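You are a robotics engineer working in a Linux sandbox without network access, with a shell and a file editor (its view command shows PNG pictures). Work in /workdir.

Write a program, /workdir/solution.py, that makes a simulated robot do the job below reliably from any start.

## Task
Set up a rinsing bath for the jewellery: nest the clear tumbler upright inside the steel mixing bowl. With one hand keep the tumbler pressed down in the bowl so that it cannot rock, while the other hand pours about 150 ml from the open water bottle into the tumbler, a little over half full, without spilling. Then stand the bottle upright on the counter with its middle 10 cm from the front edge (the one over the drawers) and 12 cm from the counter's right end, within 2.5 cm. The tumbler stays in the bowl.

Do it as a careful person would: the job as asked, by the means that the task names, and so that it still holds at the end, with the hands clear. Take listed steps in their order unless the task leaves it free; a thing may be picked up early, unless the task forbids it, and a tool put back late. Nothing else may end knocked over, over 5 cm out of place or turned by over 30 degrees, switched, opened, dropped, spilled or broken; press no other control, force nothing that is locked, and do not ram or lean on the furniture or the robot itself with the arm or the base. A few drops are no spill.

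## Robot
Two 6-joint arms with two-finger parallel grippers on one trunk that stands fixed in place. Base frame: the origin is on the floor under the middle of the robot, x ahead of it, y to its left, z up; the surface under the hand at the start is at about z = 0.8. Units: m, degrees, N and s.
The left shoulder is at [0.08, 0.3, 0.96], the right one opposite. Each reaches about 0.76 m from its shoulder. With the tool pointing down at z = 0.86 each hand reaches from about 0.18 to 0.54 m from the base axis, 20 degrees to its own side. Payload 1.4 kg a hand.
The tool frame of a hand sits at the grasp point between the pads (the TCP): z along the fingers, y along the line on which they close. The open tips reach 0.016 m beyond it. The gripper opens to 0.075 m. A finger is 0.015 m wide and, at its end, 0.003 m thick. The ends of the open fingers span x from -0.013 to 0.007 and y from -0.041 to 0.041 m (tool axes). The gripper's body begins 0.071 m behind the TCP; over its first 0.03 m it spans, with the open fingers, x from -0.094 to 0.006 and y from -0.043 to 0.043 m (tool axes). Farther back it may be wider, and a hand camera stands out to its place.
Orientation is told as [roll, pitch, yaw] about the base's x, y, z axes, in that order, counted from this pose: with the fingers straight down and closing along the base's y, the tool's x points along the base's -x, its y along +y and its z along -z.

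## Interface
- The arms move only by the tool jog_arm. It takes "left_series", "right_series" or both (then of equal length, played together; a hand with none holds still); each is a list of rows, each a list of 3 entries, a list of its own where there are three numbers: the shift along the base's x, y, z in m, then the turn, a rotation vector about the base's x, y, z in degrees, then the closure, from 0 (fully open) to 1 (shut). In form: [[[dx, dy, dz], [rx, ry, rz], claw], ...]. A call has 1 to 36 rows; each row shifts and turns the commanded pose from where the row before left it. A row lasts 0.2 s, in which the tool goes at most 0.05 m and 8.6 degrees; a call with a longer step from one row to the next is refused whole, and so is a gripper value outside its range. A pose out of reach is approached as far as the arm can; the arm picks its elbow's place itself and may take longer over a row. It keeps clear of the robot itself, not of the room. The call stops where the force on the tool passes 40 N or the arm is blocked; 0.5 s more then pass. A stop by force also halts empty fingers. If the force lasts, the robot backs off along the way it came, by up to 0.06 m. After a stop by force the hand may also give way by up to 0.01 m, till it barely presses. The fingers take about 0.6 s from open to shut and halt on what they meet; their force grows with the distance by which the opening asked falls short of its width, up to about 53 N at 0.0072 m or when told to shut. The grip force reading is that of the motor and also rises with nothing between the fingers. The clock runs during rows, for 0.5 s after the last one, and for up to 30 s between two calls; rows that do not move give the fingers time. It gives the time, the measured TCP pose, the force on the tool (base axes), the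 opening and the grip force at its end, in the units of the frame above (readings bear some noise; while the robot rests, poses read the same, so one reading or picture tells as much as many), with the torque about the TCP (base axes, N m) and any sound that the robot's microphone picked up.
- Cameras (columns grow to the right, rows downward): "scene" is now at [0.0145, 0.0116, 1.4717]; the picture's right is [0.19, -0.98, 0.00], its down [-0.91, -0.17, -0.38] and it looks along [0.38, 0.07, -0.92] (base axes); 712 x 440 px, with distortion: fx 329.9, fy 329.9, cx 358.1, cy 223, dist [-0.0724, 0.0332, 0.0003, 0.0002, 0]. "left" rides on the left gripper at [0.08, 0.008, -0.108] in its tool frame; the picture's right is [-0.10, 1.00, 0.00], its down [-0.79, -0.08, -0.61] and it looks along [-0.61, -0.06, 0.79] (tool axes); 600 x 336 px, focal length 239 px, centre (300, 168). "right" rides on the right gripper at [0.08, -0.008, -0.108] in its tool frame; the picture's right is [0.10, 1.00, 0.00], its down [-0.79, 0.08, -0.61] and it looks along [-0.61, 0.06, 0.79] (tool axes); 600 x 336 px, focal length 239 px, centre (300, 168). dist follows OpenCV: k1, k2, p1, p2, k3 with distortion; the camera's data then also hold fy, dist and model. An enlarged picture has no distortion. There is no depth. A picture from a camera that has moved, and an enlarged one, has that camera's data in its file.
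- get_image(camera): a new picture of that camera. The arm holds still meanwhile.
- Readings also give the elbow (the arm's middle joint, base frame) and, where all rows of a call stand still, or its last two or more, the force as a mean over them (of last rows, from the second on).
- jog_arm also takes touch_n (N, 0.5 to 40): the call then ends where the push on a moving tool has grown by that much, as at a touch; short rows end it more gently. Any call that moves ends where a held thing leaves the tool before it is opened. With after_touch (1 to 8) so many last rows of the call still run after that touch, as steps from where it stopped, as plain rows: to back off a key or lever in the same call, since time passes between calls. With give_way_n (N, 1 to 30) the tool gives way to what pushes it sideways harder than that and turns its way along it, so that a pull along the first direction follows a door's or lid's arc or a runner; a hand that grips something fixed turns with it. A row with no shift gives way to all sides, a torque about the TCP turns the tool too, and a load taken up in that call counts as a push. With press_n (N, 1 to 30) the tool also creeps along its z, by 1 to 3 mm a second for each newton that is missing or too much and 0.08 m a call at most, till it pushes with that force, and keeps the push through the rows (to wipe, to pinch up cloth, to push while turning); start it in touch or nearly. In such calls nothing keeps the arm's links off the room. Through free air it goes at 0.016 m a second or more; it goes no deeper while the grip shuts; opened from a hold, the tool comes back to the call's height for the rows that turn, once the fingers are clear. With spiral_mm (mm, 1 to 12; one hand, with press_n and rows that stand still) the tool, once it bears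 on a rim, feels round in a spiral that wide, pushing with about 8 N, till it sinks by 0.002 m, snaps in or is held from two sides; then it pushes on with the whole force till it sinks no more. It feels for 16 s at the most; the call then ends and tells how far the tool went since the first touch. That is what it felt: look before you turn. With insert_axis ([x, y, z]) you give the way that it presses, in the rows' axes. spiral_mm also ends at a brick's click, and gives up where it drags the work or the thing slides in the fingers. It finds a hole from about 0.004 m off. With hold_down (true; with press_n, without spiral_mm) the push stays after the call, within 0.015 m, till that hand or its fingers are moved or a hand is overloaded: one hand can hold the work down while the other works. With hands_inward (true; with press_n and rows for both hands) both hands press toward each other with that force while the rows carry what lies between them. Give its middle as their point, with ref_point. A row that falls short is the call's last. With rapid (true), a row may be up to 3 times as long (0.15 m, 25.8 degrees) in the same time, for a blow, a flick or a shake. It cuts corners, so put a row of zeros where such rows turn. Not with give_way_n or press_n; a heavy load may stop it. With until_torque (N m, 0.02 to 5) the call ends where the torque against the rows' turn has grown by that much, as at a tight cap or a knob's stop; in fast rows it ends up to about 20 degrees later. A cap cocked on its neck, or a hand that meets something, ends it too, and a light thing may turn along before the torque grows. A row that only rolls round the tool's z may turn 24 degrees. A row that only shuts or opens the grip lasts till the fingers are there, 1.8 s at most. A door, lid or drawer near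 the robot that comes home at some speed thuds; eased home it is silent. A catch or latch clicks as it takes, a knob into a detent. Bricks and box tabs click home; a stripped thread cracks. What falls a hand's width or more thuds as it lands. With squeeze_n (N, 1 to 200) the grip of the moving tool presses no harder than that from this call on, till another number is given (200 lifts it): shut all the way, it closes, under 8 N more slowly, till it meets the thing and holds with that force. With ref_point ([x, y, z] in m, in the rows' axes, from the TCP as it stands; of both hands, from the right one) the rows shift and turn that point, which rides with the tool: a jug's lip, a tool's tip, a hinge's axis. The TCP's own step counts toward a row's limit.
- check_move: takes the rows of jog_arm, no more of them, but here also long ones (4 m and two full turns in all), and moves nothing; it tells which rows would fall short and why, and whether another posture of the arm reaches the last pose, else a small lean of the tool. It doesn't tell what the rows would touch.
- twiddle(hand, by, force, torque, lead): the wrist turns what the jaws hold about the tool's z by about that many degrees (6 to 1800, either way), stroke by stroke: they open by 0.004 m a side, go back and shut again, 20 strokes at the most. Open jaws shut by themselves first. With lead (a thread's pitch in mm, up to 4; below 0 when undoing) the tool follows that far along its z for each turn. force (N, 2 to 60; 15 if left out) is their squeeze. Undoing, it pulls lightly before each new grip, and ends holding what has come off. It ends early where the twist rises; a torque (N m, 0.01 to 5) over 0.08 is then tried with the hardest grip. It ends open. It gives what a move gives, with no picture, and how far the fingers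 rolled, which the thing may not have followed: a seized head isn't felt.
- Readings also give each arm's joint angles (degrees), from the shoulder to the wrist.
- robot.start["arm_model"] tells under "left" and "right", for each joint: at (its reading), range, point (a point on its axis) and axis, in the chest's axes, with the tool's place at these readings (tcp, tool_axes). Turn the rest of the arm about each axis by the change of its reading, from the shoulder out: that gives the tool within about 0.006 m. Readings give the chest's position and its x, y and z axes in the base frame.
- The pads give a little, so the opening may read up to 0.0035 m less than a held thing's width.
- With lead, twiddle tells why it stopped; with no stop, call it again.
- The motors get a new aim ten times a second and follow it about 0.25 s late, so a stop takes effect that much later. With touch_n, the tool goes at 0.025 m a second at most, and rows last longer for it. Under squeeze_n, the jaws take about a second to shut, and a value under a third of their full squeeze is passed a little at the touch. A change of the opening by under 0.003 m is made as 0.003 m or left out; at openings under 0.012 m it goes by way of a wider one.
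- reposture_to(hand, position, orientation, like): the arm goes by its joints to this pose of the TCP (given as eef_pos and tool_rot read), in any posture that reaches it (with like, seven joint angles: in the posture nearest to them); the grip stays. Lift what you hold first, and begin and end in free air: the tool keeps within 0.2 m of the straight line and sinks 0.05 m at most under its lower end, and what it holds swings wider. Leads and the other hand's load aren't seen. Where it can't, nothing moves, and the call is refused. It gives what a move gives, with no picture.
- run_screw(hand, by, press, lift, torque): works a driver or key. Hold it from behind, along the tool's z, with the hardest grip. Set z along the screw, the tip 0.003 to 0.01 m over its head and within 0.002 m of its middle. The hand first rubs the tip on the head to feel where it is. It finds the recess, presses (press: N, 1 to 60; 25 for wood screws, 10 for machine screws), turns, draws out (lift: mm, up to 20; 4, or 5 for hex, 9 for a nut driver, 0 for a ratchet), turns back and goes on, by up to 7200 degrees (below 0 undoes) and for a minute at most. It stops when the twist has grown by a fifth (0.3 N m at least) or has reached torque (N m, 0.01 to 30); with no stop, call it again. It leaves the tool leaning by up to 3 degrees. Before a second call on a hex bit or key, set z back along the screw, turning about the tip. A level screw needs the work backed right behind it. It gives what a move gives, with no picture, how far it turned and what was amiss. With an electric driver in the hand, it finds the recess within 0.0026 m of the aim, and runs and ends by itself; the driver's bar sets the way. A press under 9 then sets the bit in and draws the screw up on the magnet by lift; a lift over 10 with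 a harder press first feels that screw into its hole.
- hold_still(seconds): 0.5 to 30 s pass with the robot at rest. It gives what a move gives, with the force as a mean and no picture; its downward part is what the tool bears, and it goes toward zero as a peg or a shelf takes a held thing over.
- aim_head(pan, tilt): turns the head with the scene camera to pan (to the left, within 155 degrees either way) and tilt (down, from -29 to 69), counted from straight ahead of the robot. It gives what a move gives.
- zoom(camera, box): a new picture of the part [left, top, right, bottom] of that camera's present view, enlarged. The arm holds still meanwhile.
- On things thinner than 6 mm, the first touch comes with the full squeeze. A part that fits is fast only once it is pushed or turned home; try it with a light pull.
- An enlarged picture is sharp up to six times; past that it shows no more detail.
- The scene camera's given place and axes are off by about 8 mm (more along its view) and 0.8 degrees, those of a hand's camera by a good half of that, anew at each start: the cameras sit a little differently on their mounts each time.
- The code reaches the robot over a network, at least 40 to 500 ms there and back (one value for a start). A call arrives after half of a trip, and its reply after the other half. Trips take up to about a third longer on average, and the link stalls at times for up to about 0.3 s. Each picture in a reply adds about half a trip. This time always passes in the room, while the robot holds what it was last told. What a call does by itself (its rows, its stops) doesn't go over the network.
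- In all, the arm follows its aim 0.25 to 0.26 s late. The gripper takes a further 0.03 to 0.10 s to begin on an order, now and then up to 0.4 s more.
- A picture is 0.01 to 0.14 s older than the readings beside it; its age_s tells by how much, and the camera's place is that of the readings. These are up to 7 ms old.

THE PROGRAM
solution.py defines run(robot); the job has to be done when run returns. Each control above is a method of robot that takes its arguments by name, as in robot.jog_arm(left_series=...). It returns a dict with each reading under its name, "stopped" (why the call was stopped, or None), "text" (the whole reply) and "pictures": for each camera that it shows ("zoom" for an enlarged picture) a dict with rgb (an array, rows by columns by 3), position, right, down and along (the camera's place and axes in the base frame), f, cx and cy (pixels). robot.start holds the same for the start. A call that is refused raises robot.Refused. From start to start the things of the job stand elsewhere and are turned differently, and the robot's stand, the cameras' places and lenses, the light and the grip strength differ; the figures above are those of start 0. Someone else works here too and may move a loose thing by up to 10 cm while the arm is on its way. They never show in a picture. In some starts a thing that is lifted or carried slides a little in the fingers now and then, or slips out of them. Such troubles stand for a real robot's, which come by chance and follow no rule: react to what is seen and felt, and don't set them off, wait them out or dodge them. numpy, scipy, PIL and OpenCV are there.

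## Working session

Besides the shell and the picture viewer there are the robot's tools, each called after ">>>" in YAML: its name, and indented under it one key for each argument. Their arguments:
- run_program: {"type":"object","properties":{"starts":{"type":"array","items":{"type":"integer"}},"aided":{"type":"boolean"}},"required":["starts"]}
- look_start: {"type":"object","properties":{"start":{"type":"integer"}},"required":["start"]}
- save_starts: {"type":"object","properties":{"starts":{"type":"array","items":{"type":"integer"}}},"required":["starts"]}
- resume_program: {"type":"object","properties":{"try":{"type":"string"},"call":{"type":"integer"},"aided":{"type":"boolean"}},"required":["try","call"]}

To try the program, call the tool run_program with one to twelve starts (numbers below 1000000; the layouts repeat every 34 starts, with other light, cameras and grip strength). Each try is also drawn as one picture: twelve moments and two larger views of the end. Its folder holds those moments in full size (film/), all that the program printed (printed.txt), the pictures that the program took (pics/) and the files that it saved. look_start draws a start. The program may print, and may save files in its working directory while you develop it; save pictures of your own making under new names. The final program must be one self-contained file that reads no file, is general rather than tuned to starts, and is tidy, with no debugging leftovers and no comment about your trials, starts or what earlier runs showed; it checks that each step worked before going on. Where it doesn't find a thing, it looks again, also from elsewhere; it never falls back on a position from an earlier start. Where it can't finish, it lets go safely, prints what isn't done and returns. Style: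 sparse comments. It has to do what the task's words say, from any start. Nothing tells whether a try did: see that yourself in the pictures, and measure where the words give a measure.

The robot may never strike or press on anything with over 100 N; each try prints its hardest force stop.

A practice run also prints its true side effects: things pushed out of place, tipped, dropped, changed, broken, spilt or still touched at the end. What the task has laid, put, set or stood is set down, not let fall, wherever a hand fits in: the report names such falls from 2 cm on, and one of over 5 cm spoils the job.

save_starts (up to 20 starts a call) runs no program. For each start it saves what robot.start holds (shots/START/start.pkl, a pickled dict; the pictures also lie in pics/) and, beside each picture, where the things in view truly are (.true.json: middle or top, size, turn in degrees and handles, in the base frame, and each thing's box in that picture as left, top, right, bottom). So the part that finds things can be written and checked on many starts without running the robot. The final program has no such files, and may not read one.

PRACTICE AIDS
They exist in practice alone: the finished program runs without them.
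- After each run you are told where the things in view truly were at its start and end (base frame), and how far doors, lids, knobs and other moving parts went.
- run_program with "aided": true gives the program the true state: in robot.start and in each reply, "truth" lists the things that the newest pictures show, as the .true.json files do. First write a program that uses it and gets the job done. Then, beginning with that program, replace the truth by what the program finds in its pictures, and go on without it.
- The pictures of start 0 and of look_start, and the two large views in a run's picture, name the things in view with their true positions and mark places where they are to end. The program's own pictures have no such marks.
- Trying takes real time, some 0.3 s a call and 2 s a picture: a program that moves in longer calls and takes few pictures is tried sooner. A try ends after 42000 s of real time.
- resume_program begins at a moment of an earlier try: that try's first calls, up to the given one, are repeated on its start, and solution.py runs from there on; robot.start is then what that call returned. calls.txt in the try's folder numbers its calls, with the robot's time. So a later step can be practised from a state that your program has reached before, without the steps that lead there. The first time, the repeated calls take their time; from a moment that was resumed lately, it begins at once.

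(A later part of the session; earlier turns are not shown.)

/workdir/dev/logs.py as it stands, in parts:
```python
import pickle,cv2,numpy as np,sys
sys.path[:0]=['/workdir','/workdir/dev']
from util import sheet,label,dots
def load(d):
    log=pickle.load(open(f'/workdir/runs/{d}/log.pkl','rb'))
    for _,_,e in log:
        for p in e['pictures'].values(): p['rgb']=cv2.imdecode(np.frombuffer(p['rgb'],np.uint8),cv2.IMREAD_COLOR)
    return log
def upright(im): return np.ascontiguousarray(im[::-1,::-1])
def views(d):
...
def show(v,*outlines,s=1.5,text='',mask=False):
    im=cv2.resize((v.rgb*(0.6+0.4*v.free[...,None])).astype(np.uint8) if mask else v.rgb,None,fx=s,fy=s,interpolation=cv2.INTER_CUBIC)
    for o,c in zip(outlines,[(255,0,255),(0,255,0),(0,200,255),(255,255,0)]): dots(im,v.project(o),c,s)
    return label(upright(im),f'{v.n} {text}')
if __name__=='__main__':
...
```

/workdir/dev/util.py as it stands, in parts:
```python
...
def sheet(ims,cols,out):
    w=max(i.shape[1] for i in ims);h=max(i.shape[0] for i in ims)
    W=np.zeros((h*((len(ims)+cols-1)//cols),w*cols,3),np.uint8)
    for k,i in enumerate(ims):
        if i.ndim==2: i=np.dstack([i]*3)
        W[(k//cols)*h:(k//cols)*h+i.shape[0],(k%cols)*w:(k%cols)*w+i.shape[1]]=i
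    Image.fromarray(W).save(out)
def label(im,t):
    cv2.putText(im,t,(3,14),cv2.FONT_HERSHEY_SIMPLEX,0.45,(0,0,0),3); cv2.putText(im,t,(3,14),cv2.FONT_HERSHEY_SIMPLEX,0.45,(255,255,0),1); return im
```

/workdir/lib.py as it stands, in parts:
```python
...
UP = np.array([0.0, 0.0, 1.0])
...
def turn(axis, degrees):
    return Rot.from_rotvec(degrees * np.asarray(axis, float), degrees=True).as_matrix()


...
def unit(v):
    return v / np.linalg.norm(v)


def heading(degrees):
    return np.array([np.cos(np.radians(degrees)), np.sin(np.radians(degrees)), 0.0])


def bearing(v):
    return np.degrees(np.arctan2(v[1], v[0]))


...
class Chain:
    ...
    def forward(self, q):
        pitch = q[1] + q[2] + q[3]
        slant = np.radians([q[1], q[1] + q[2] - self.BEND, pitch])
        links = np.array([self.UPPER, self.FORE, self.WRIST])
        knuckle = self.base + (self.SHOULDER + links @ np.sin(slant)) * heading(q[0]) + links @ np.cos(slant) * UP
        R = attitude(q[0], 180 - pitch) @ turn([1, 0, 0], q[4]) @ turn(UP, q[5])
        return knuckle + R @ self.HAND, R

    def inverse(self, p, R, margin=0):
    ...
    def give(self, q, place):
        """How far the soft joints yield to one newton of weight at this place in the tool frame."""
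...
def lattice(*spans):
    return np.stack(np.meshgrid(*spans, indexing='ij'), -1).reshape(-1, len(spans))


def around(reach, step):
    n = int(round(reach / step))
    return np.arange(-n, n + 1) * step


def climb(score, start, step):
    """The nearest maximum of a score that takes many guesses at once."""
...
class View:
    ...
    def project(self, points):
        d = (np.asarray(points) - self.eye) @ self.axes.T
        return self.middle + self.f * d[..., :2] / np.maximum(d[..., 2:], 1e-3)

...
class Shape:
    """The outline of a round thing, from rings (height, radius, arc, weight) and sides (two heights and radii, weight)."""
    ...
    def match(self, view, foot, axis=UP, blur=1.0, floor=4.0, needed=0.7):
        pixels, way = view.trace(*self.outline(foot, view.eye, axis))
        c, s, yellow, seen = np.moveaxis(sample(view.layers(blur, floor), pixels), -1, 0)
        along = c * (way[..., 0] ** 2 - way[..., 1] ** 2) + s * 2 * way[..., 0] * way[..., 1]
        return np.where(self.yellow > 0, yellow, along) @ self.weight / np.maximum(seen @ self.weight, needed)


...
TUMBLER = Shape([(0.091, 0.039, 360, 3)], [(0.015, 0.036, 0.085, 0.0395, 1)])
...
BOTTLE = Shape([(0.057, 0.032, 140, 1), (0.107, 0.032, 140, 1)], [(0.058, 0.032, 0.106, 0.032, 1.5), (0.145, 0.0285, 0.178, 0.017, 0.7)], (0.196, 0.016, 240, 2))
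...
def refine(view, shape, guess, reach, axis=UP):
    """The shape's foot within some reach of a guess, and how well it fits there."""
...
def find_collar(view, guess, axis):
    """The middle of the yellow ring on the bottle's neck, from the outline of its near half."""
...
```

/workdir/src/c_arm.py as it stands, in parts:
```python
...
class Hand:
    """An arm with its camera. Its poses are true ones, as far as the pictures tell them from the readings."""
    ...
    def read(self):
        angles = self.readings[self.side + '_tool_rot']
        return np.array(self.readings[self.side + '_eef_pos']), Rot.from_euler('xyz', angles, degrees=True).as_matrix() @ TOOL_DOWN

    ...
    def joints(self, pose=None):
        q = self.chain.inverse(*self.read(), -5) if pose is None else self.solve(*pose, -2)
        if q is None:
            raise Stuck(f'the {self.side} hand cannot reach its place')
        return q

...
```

View /workdir/view/a.png

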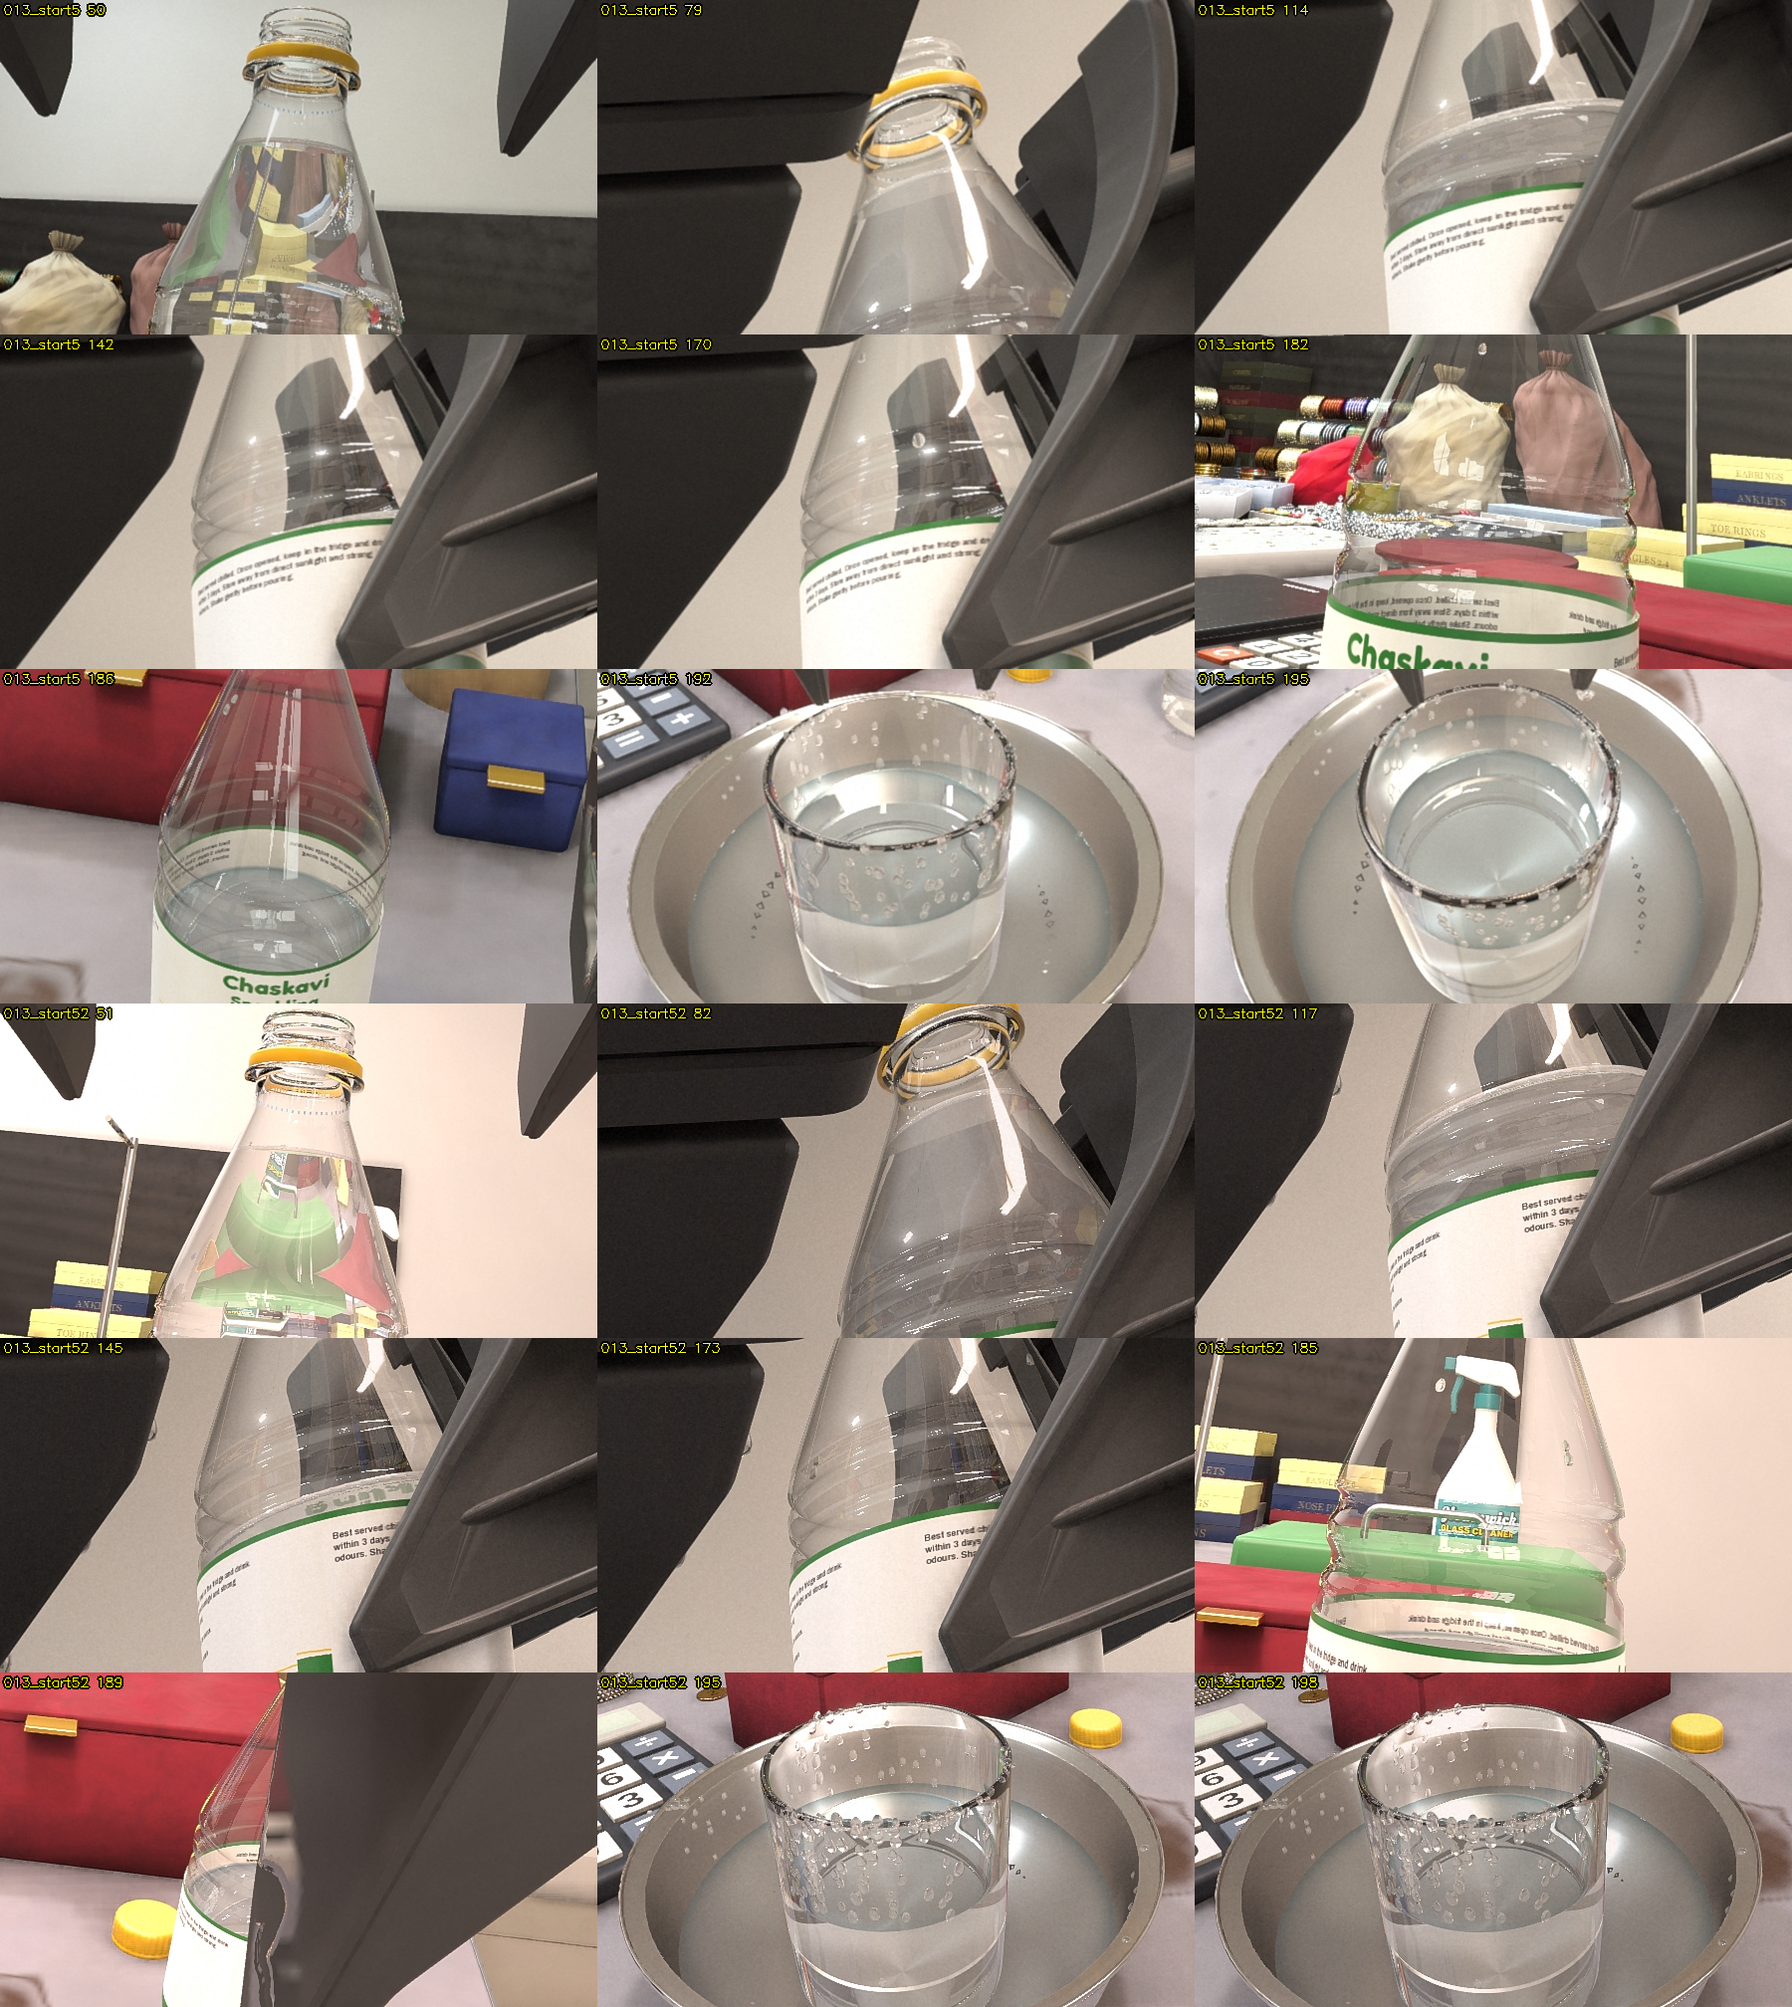

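```bash
cd /workdir && cat > dev/ruler.py <<'E'
import sys; sys.path[:0]=['/workdir/dev','/workdir']
from logs import *; from lib import *
PROF=np.array([[0,.03],[.01,.032],[.125,.032],[.135,.0315],[.143,.029],[.18,.0165],[.19,.0135],[.213,.013]])
def ruler(v,foot,hs,rad,axis=UP,s=2,arcs=((-35,-5),(185,215)),text=''):
    im=cv2.resize(v.rgb,None,fx=s,fy=s,interpolation=cv2.INTER_CUBIC); t=unit((v.eye-foot)-((v.eye-foot)@axis)*axis); tags=[]
    for k,h in enumerate(hs):
        for a0,a1 in arcs:
            P=v.project([foot+h*axis+rad(h)*turn(axis,a)@t for a in np.linspace(a0,a1,20)])*s+(s-1)/2
            cv2.polylines(im,[np.round(P*16).astype(np.int32)],False,(255,0,0) if k%2==0 else (0,0,255),1,cv2.LINE_AA,4)
            if k%2==0: tags.append((P[0],h))
    im=upright(im)
    for P,h in tags: cv2.putText(im,f'{h*1000:.0f}',(int(im.shape[1]-P[0])+2,int(im.shape[0]-P[1])+4),0,.4,(255,0,0),1,cv2.LINE_AA)
    return label(im,f'{v.n} {text}')
def zoomfit(v,shape,guess,blur=2.5):
    f=lambda feet,b: shape.match(v,feet,UP,blur=b,floor=2.)
    g=guess+lattice(around(.006,.001),around(.006,.001),around(.006,.001)); best=g[np.argmax(f(g,4.))]
    return climb(lambda x:f(x,blur),best,.0006)
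E
cat > /tmp/a.py <<'E'
import sys; sys.path.insert(0,'dev')
from ruler import *
ims=[]
for d,n in(('013_start5',192),('013_start52',195)):
    V,log=views(d); foot,s=refine(V[n-1],TUMBLER,V[n].T['tumbler'],.016); foot,s=zoomfit(V[n],TUMBLER,foot); print(foot-V[n].T['tumbler'],s)
    im=ruler(V[n],foot,[.03,.035,.04,.045,.05,.055,.06,.065,.07,.091,.091],lambda h:.039 if h>.09 else .0335+.04*h,text=d); ims.append(im[:,250:950])
for d,n in(('013_start5',50),('013_start52',51)):
    V,log=views(d); foot,s=refine(V[n-1],BOTTLE,V[n].T['bottle'],.02); c=find_collar(V[n],foot+.196*UP,UP); print(c,foot+.196*UP)
    if c is not None: foot=c-.196*UP
    im=ruler(V[n],foot,np.arange(.13,.2151,.005),lambda h:np.interp(h,*PROF.T),arcs=((-90,-60),(-20,0),(70,90)),text=d); ims.append(im[:,250:950])
sheet(ims,2,'view/a.png')
E
python /tmp/a.py
```

```text
[0.00275  0.001425 0.00275 ] 0.7144191536831227
[ 0.001    -0.00845   0.002375] 0.6325494054886704
[ 0.49514946 -0.14949052  1.01021023] [ 0.4835  -0.15475  1.005  ]
[ 0.54384514 -0.29672355  0.99980418] [ 0.52425 -0.2975   0.99575]
```

View /workdir/view/a.png

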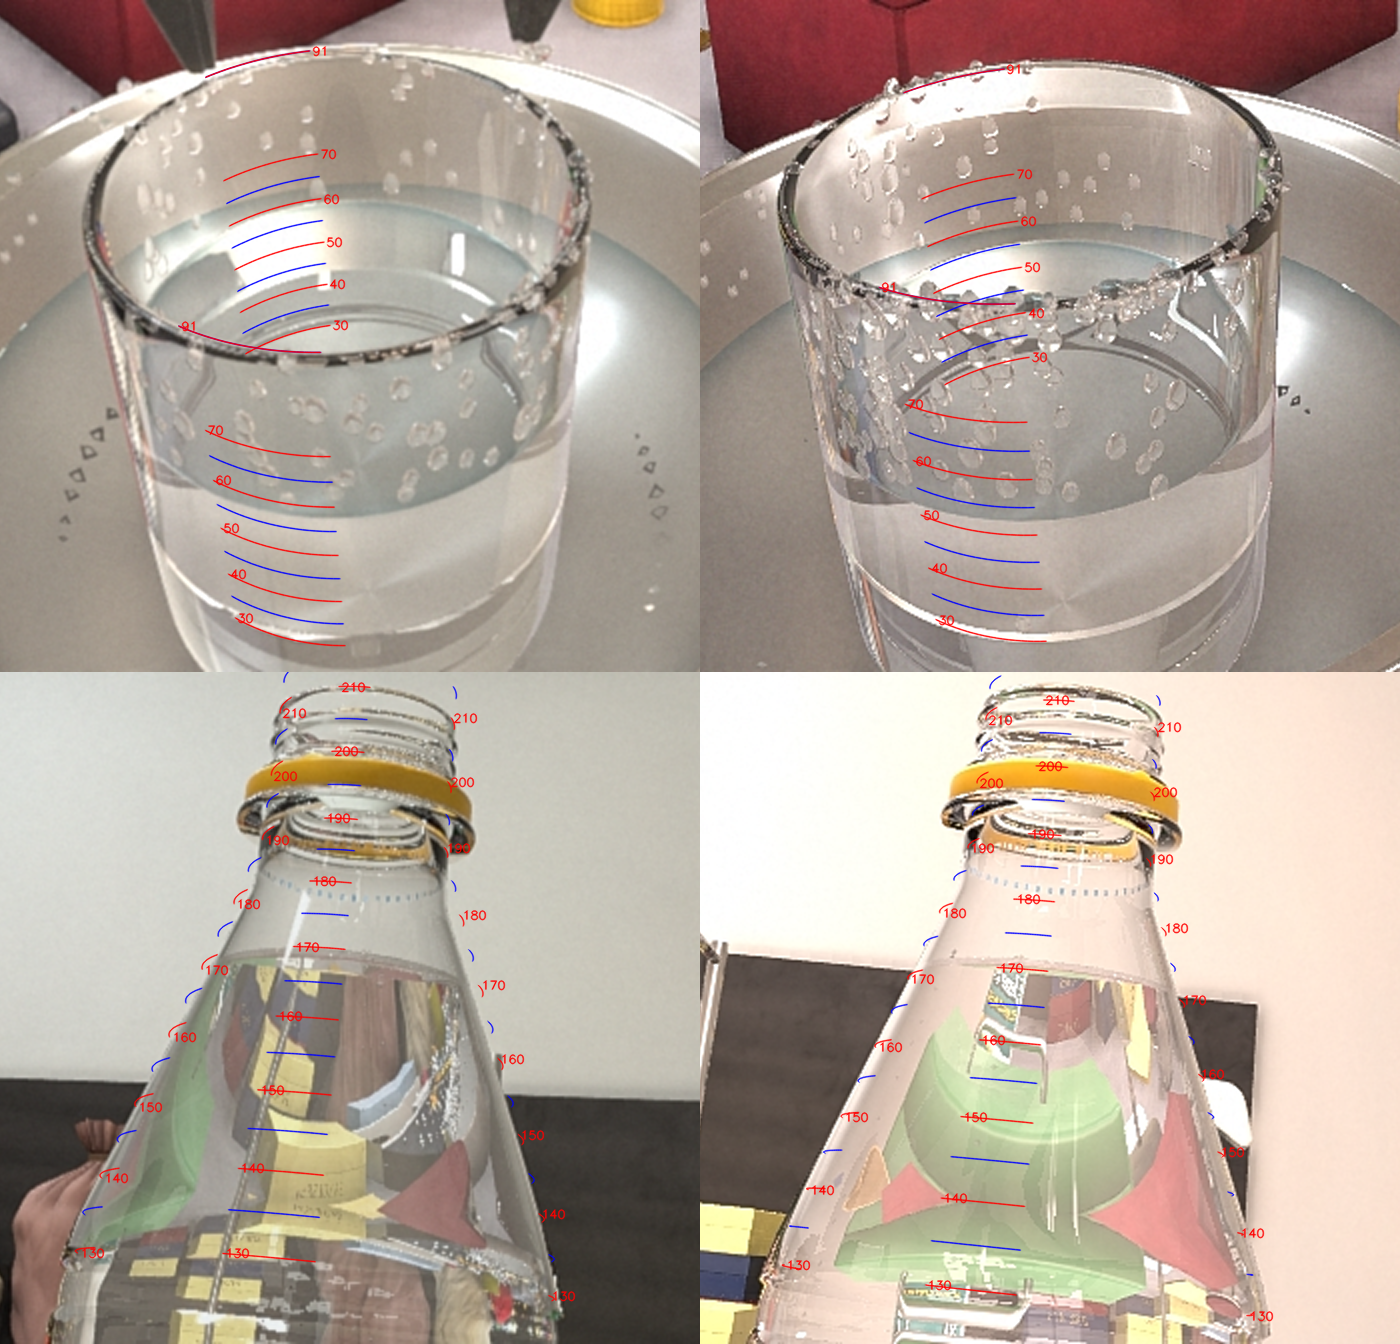

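```bash
cd /workdir && cat > /tmp/a.py <<'E'
import sys; sys.path.insert(0,'dev')
from ruler import *
ims=[]
for d,n in(('013_start5',186),('013_start5',182),('013_start52',185)):
    V,log=views(d); foot,s=refine(V[n-1],BOTTLE,V[n].T['bottle'],.02); print(foot-V[n].T['bottle'],s)
    S=Shape([(0.107,0.032,360,2)],[(0.09,0.032,0.105,0.032,1),(.14,.0292,.165,.0203,1)]); foot,s=zoomfit(V[n],S,foot,2.); print(foot-V[n].T['bottle'],s)
    im=ruler(V[n],foot,[.087,.092,.097,.102,.107,.112,.117,.127,.137,.147,.157,.167],lambda h:np.interp(h,[.133,.18],[.032,.0148]),arcs=((-90,-75),(-20,0),(180,200),(75,90)),text=d); ims.append(im[:,200:1000])
for d,n in(('013_start24',None),('013_start31',None),('013_start5',None)):
    V,log=views(d); n=[i for i,(k,kw,e) in enumerate(log) if k=='zoom'][0]
    foot,s=refine(V[n-1],BOTTLE,V[n].T['bottle'],.02)
    S=Shape([],[(.14,.0292,.175,.0166,1)],(0.1975,.0152,160,1)); foot,s=zoomfit(V[n],S,foot,2.); print(foot-V[n].T['bottle'],s)
    im=ruler(V[n],foot,np.arange(.13,.2151,.005),lambda h:np.interp(h,[.133,.18,.19],[.032,.0148,.0125]),arcs=((-90,-70),(-20,0),(70,90)),text=d); ims.append(im[:,200:1000])
sheet(ims,3,'view/a.png')
E
python /tmp/a.py
```

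```text
[0.008 0.01  0.004] 0.5694467465244467
[0.00215  0.010075 0.00945 ] 0.7066770621528614
[-0.00325  0.0015   0.01325] 0.5280223004233803
[-0.00115   0.003275  0.01445 ] 0.6634104729945111
[0.006   0.00575 0.002  ] 0.6630048344383483
[0.0032 0.0059 0.0023] 0.7923936914737861
[ 0.0008  -0.0016   0.00895] 0.9276623433294082
[ 0.00035  0.0033  -0.0029 ] 0.9151882237985434
[0.009075 0.004275 0.013675] 0.9393118977647394
```

View /workdir/view/a.png

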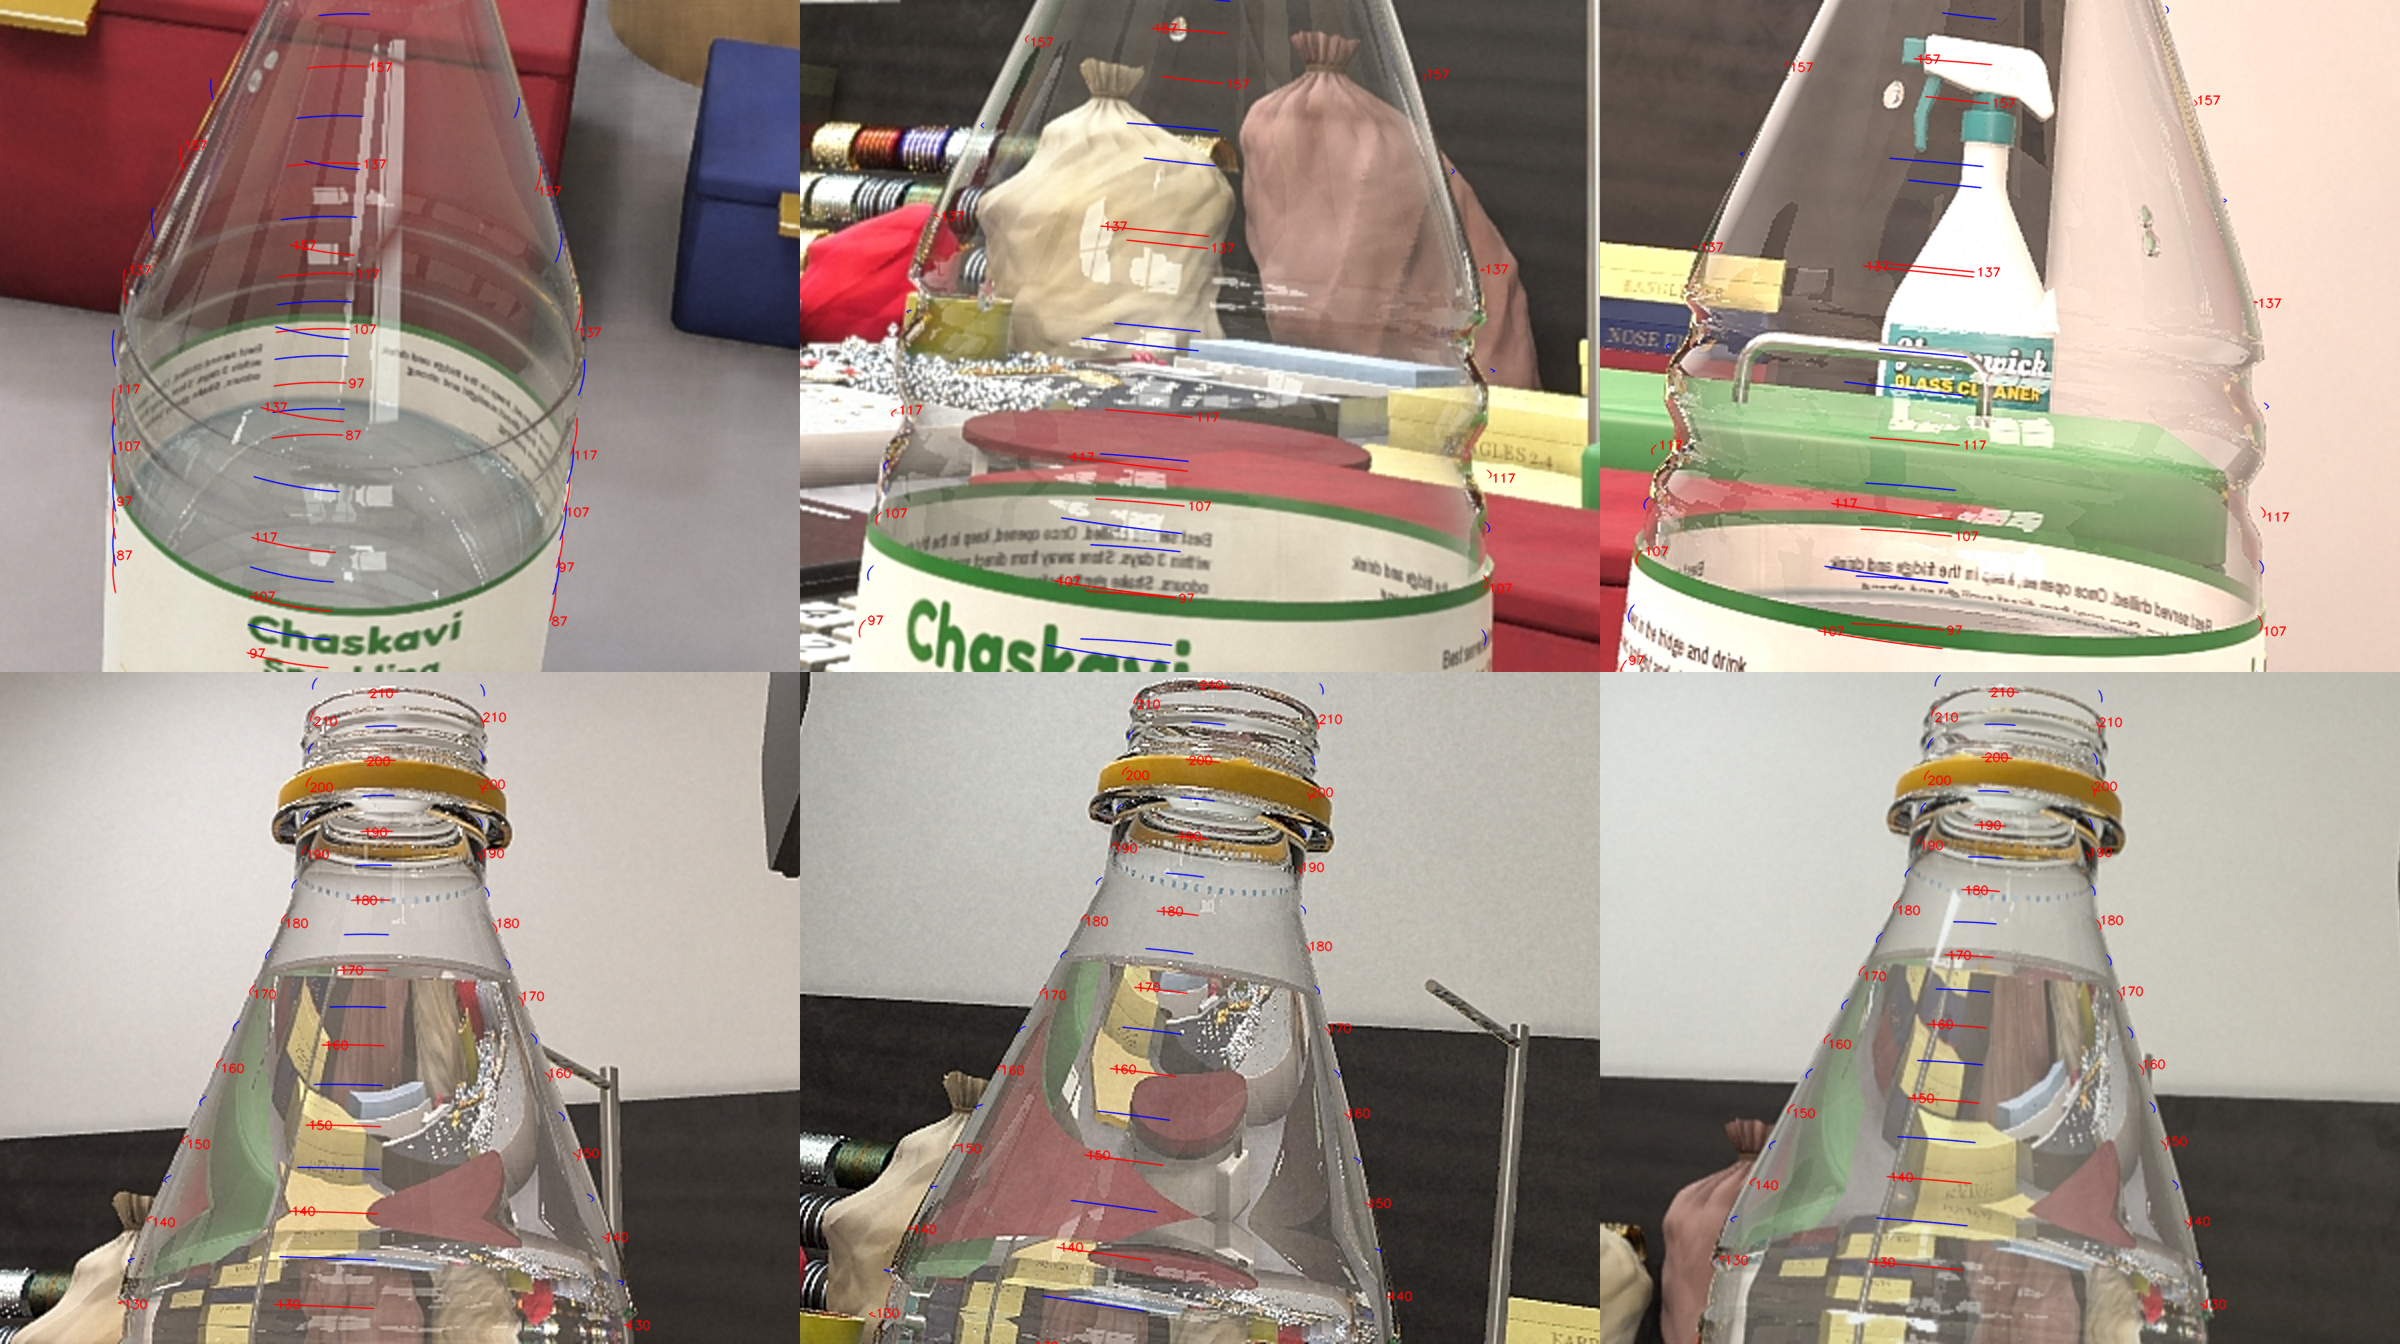

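```bash
cd /workdir && cat > /tmp/v.py <<'E'
import numpy as np
P=np.array([[.003,.027],[.015,.0315],[.109,.0315],[.115,.0305],[.133,.0308],[.18,.0143],[.19,.011],[.213,.0108]])
h=np.arange(.003,.213,.0002); r=np.interp(h,*P.T)
def V(level): return (np.pi*r*r*(h<level)).sum()*.0002*1e6
def left(t,lip=.0108,hl=.213):
    t=np.radians(t); z=hl*np.cos(t)-lip*np.sin(t); x=np.clip((h*np.cos(t)-z)/np.sin(t)/r,-1,1)
    return (r*r*(np.arccos(x)-x*np.sqrt(1-x*x))).sum()*.0002*1e6
print('V0',V(.171),[ (l,round(V(.171)-V(l))) for l in(.128,.11,.1,.098,.0925)])
print([(t,round(V(.171)-left(t))) for t in(58,60,62,64,66,68,70,72,74,76,77,78,79,80,81,82,83,84,85)])
E
python /tmp/v.py; cat > /tmp/a.py <<'E'
import sys; sys.path.insert(0,'dev')
from ruler import *
ims=[]
for d,n in(('013_start5',14),('013_start52',14),('013_start5',22),('013_start52',23)):
    V,log=views(d); v=V[n]
    if n<20: foot,s=refine(v,TUMBLER,v.T['tumbler'],.016)
    else:
        tcp,R=v.pose; foot=tcp-0.0355*heading(bearing(R[:,2])+90)-.087*UP
    im=ruler(v,foot,[0,.004,.008,.012,.016,.02,.091,.091],lambda h:.039 if h>.09 else .0335+.04*h,text=d,s=6,arcs=((-25,-5),(185,205)))
    c=(np.array([600,336])-v.project(foot+(.04 if n<20 else .03)*UP))*6; c=np.clip(c.astype(int),[400,400],[3200,1616]); ims.append(im[c[1]-400:c[1]+400,c[0]-400:c[0]+400])
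sheet(ims,2,'view/a.png')
E
python /tmp/a.py
```

```text
V0 467.9909121331632 [(0.128, 86), (0.11, 140), (0.1, 171), (0.098, 177), (0.0925, 194)]
[(58, -14), (60, -12), (62, -10), (64, -7), (66, -2), (68, 4), (70, 12), (72, 23), (74, 38), (76, 57), (77, 69), (78, 83), (79, 99), (80, 118), (81, 138), (82, 159), (83, 181), (84, 204), (85, 226)]
```

View /workdir/view/a.png

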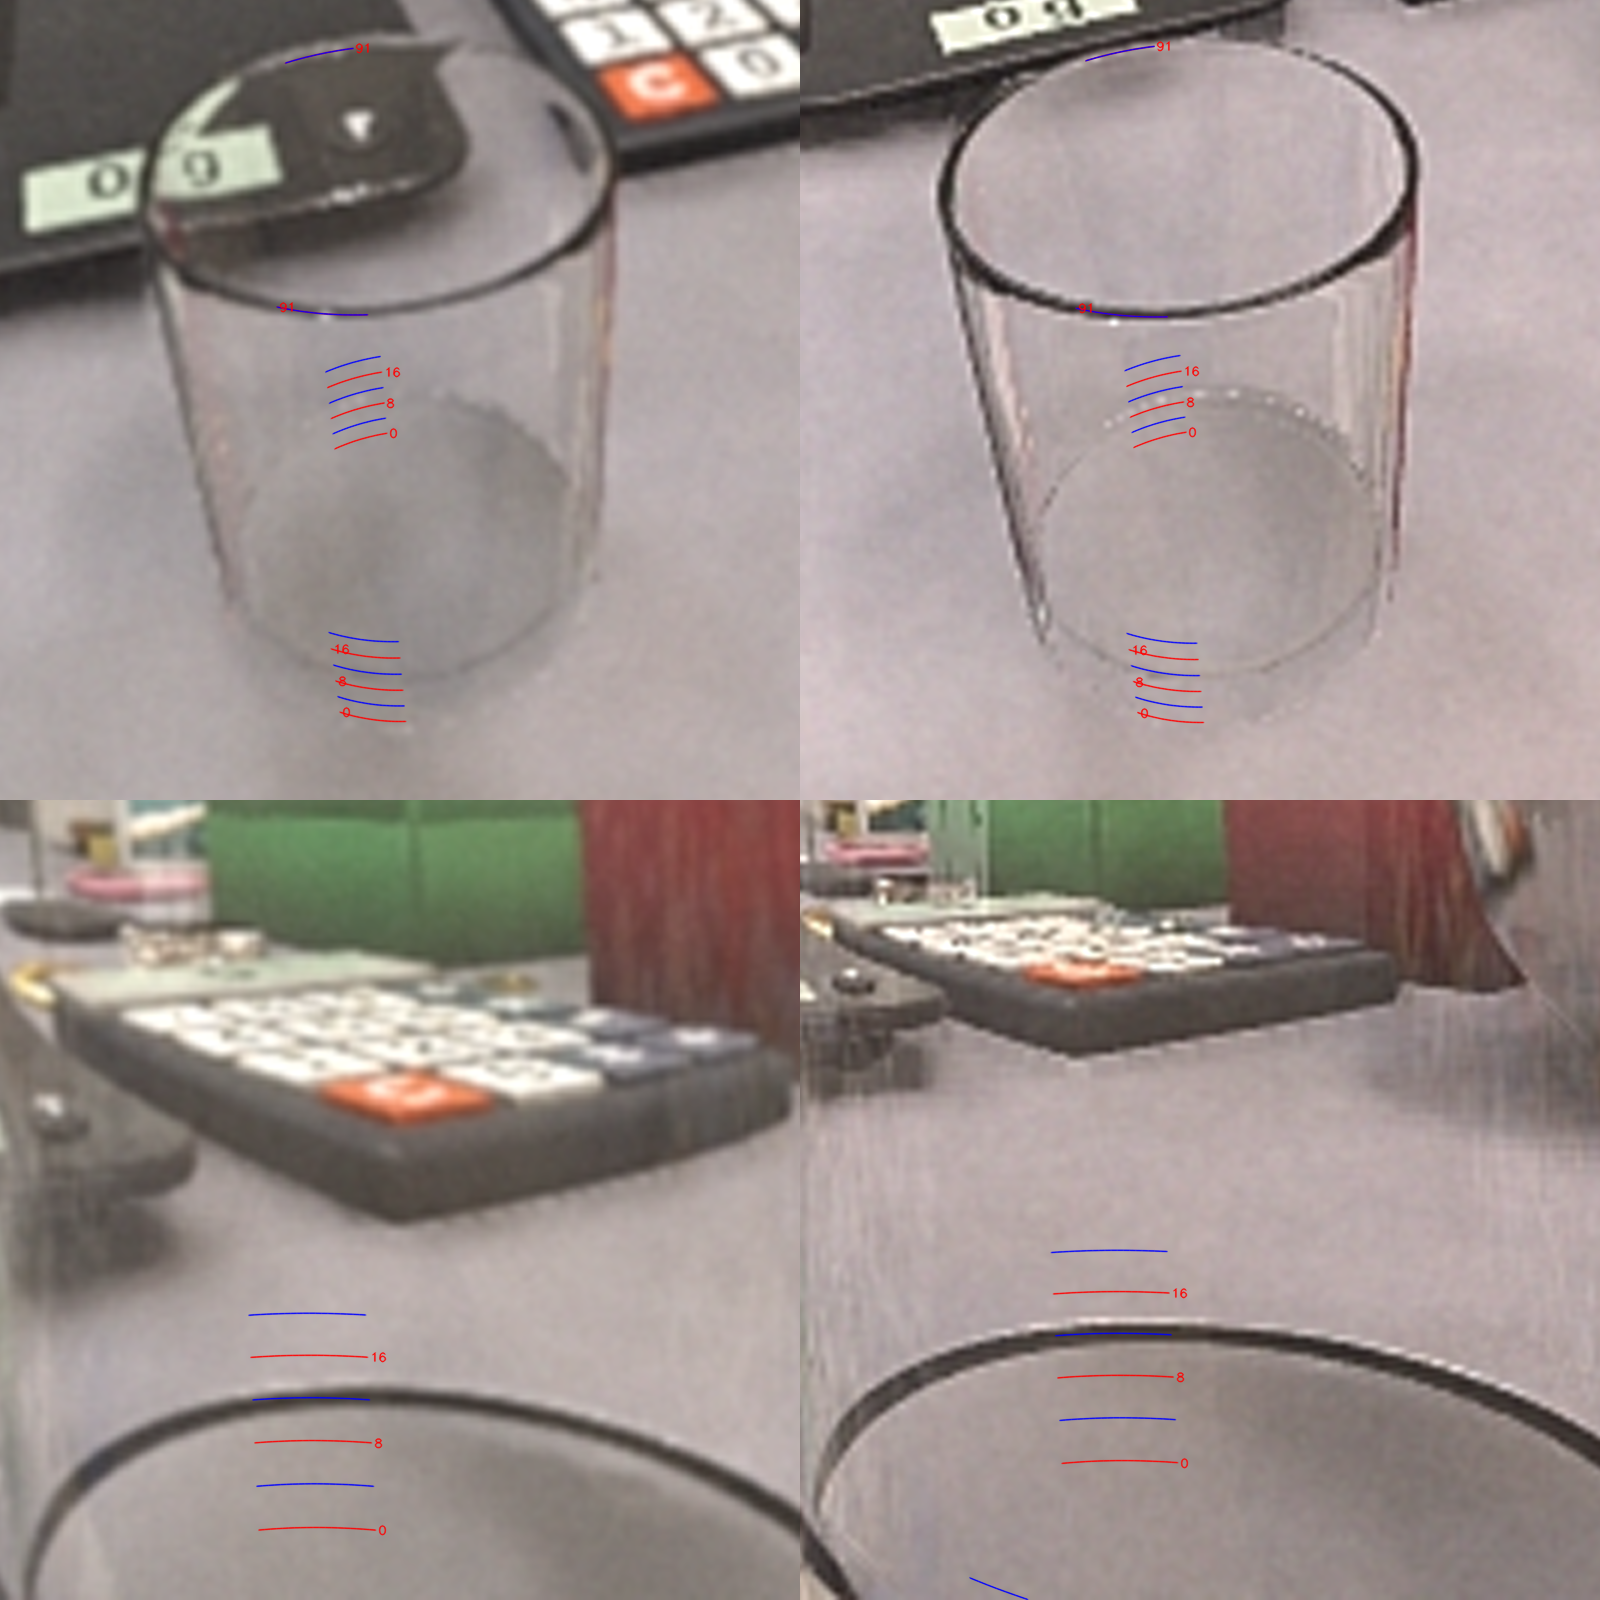

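```bash
cd /workdir && cat > dev/weigh.py <<'E'
import sys,os; sys.path[:0]=['/workdir/dev','/workdir']
from logs import *; from lib import *
np.set_printoptions(precision=2,suppress=True,linewidth=190)
def track(d,side):
    log=load(d)
    class R: start=log[0][2]
    rd=dict(R.start); h=Hand(R,side,rd); aim=h.read(); out={}
    for i,(n,kw,e) in enumerate(log):
        if n=='jog_arm' and side+'_series' in kw:
            for s,t,c in kw[side+'_series']: aim=aim[0]+s,turn(t,1)@aim[1]
            rd.update(e); out[i]=(h.chain.inverse(*aim,-10),h.joints(),aim,h.read(),e)
    return out,h,log
def groups(d):
    T,h,log=track(d,'right'); ns=[i for i in T if 'right_mean force' in T[i][4] and T[i][4]['right_gripper_width']<.07 and len(log[i][1]['right_series'])>8]
    G=[[ns[0]]]
    for a,b in zip(ns,ns[1:]): G[-1].append(b) if b==a+1 else G.append([b])
    return T,h,log,G
if __name__=='__main__':
  for d in sys.argv[1:]:
    T,h,log,G=groups(d); print(d); base=None
    for g in G:
        X=np.array([np.r_[(T[n][0]-T[n][1])[1:5],(T[n][2][0]-T[n][3][0])*1000,(T[n][0]-T[n][1])[1:4].sum(),T[n][4]['right_mean force'][2]] for n in g]); q=T[g[0]][1]
        gv=h.chain.give(q,np.zeros(3)); S=np.r_[-gv[1:5],-(h.chain.forward(q+gv)[0]-h.chain.forward(q)[0])*1000,-gv[1:4].sum(),-1]
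        m=X.mean(0); sd=np.sqrt((X[::2].var(0,ddof=1)+X[1::2].var(0,ddof=1))/2)
        if base is None: base=m; print('    abs j2 j3 j4 j5 x y z pitch Fz',m/S,' sd',sd/abs(S))
        else: print('    ml',((base-m)/S*102).round(),' fric',(X[::2].mean(0)-X[1::2].mean(0))[:3]/2)
E
python dev/weigh.py 013_start5 013_start52 013_start31 013_start24 012_start5 012_start14
```

```text
013_start5
    abs j2 j3 j4 j5 x y z pitch Fz [4.95 5.08 5.36 5.94 4.13 4.89 5.43 5.25 6.16]  sd [0.59 0.75 0.35 0.66 0.18 0.43 0.1  0.13 0.75]
    ml [ 75. 171.  46. 139.  90.  52.  85.  71. 173.]  fric [-0.51 -0.39 -0.59]
    ml [156. 168. 109. 220. 126. 102. 137. 126. 273.]  fric [-0.49 -0.34 -0.38]
    ml [189. 222. 140. 186. 164. 180. 173. 161. 275.]  fric [-0.5  -0.4  -0.49]
013_start52
    abs j2 j3 j4 j5 x y z pitch Fz [5.22 5.4  5.57 4.82 4.38 4.82 5.59 5.45 5.18]  sd [0.25 0.73 0.39 0.45 0.32 1.67 0.17 0.23 0.59]
    ml [ 62.  21.  86.  39.  56. 443.  61.  69.  51.]  fric [-0.86 -0.39 -0.55]
    ml [133.  81. 122. 141.  94. 570. 119. 117. 115.]  fric [-0.88 -0.38 -0.45]
    ml [199.  64. 148. 140. 108. 622. 150. 145. 120.]  fric [-0.86 -0.35 -0.47]
013_start31
    abs j2 j3 j4 j5 x y z pitch Fz [5.58 4.59 5.61 4.74 4.55 5.23 5.51 5.43 4.96]  sd [0.76 0.64 0.49 0.35 0.39 1.87 0.17 0.25 0.71]
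    ml [ 77. -22.  81.  50.  38. 203.  53.  62.  43.]  fric [-0.5  -0.38 -0.24]
    ml [112.  70. 119. 158.  93. -78. 108. 109.  76.]  fric [-0.49 -0.41 -0.24]
    ml [162. 144. 139. 176. 135. 159. 150. 144. 170.]  fric [-0.52 -0.41 -0.15]
013_start24
    abs j2 j3 j4 j5 x y z pitch Fz [5.2  4.63 5.19 5.68 3.9  5.17 5.29 5.1  5.02]  sd [0.68 0.76 0.31 0.84 0.25 0.48 0.13 0.14 0.7 ]
    ml [ 41. -10.  57. 134.  21.  72.  39.  44. -18.]  fric [-0.29 -0.34 -0.42]
    ml [108. -40.  84. 266.  25.  72.  61.  67.  -8.]  fric [-0.39 -0.35 -0.29]
    ml [101.  64.  97. 342.  68. 128.  93.  93.  67.]  fric [-0.4  -0.34 -0.27]
012_start5
    abs j2 j3 j4 j5 x y z pitch Fz [5.29 5.3  5.24 6.51 4.13 4.41 5.53 5.26 5.33]  sd [0.36 0.41 0.19 0.81 0.13 0.37 0.09 0.11 0.87]
    ml [103. -89.  40.  89.  -8. -13.  26.  29.  -3.]  fric [-0.54 -0.46 -0.33]
012_start14
    abs j2 j3 j4 j5 x y z pitch Fz [5.49 4.91 5.55 4.51 4.16 4.98 5.63 5.43 5.3 ]  sd [0.14 0.3  0.18 0.39 0.18 0.39 0.1  0.12 0.47]
    ml [  3.  42.  26.  67.  29. -68.  22.  24.   2.]  fric [-0.87 -0.5  -0.35]
```

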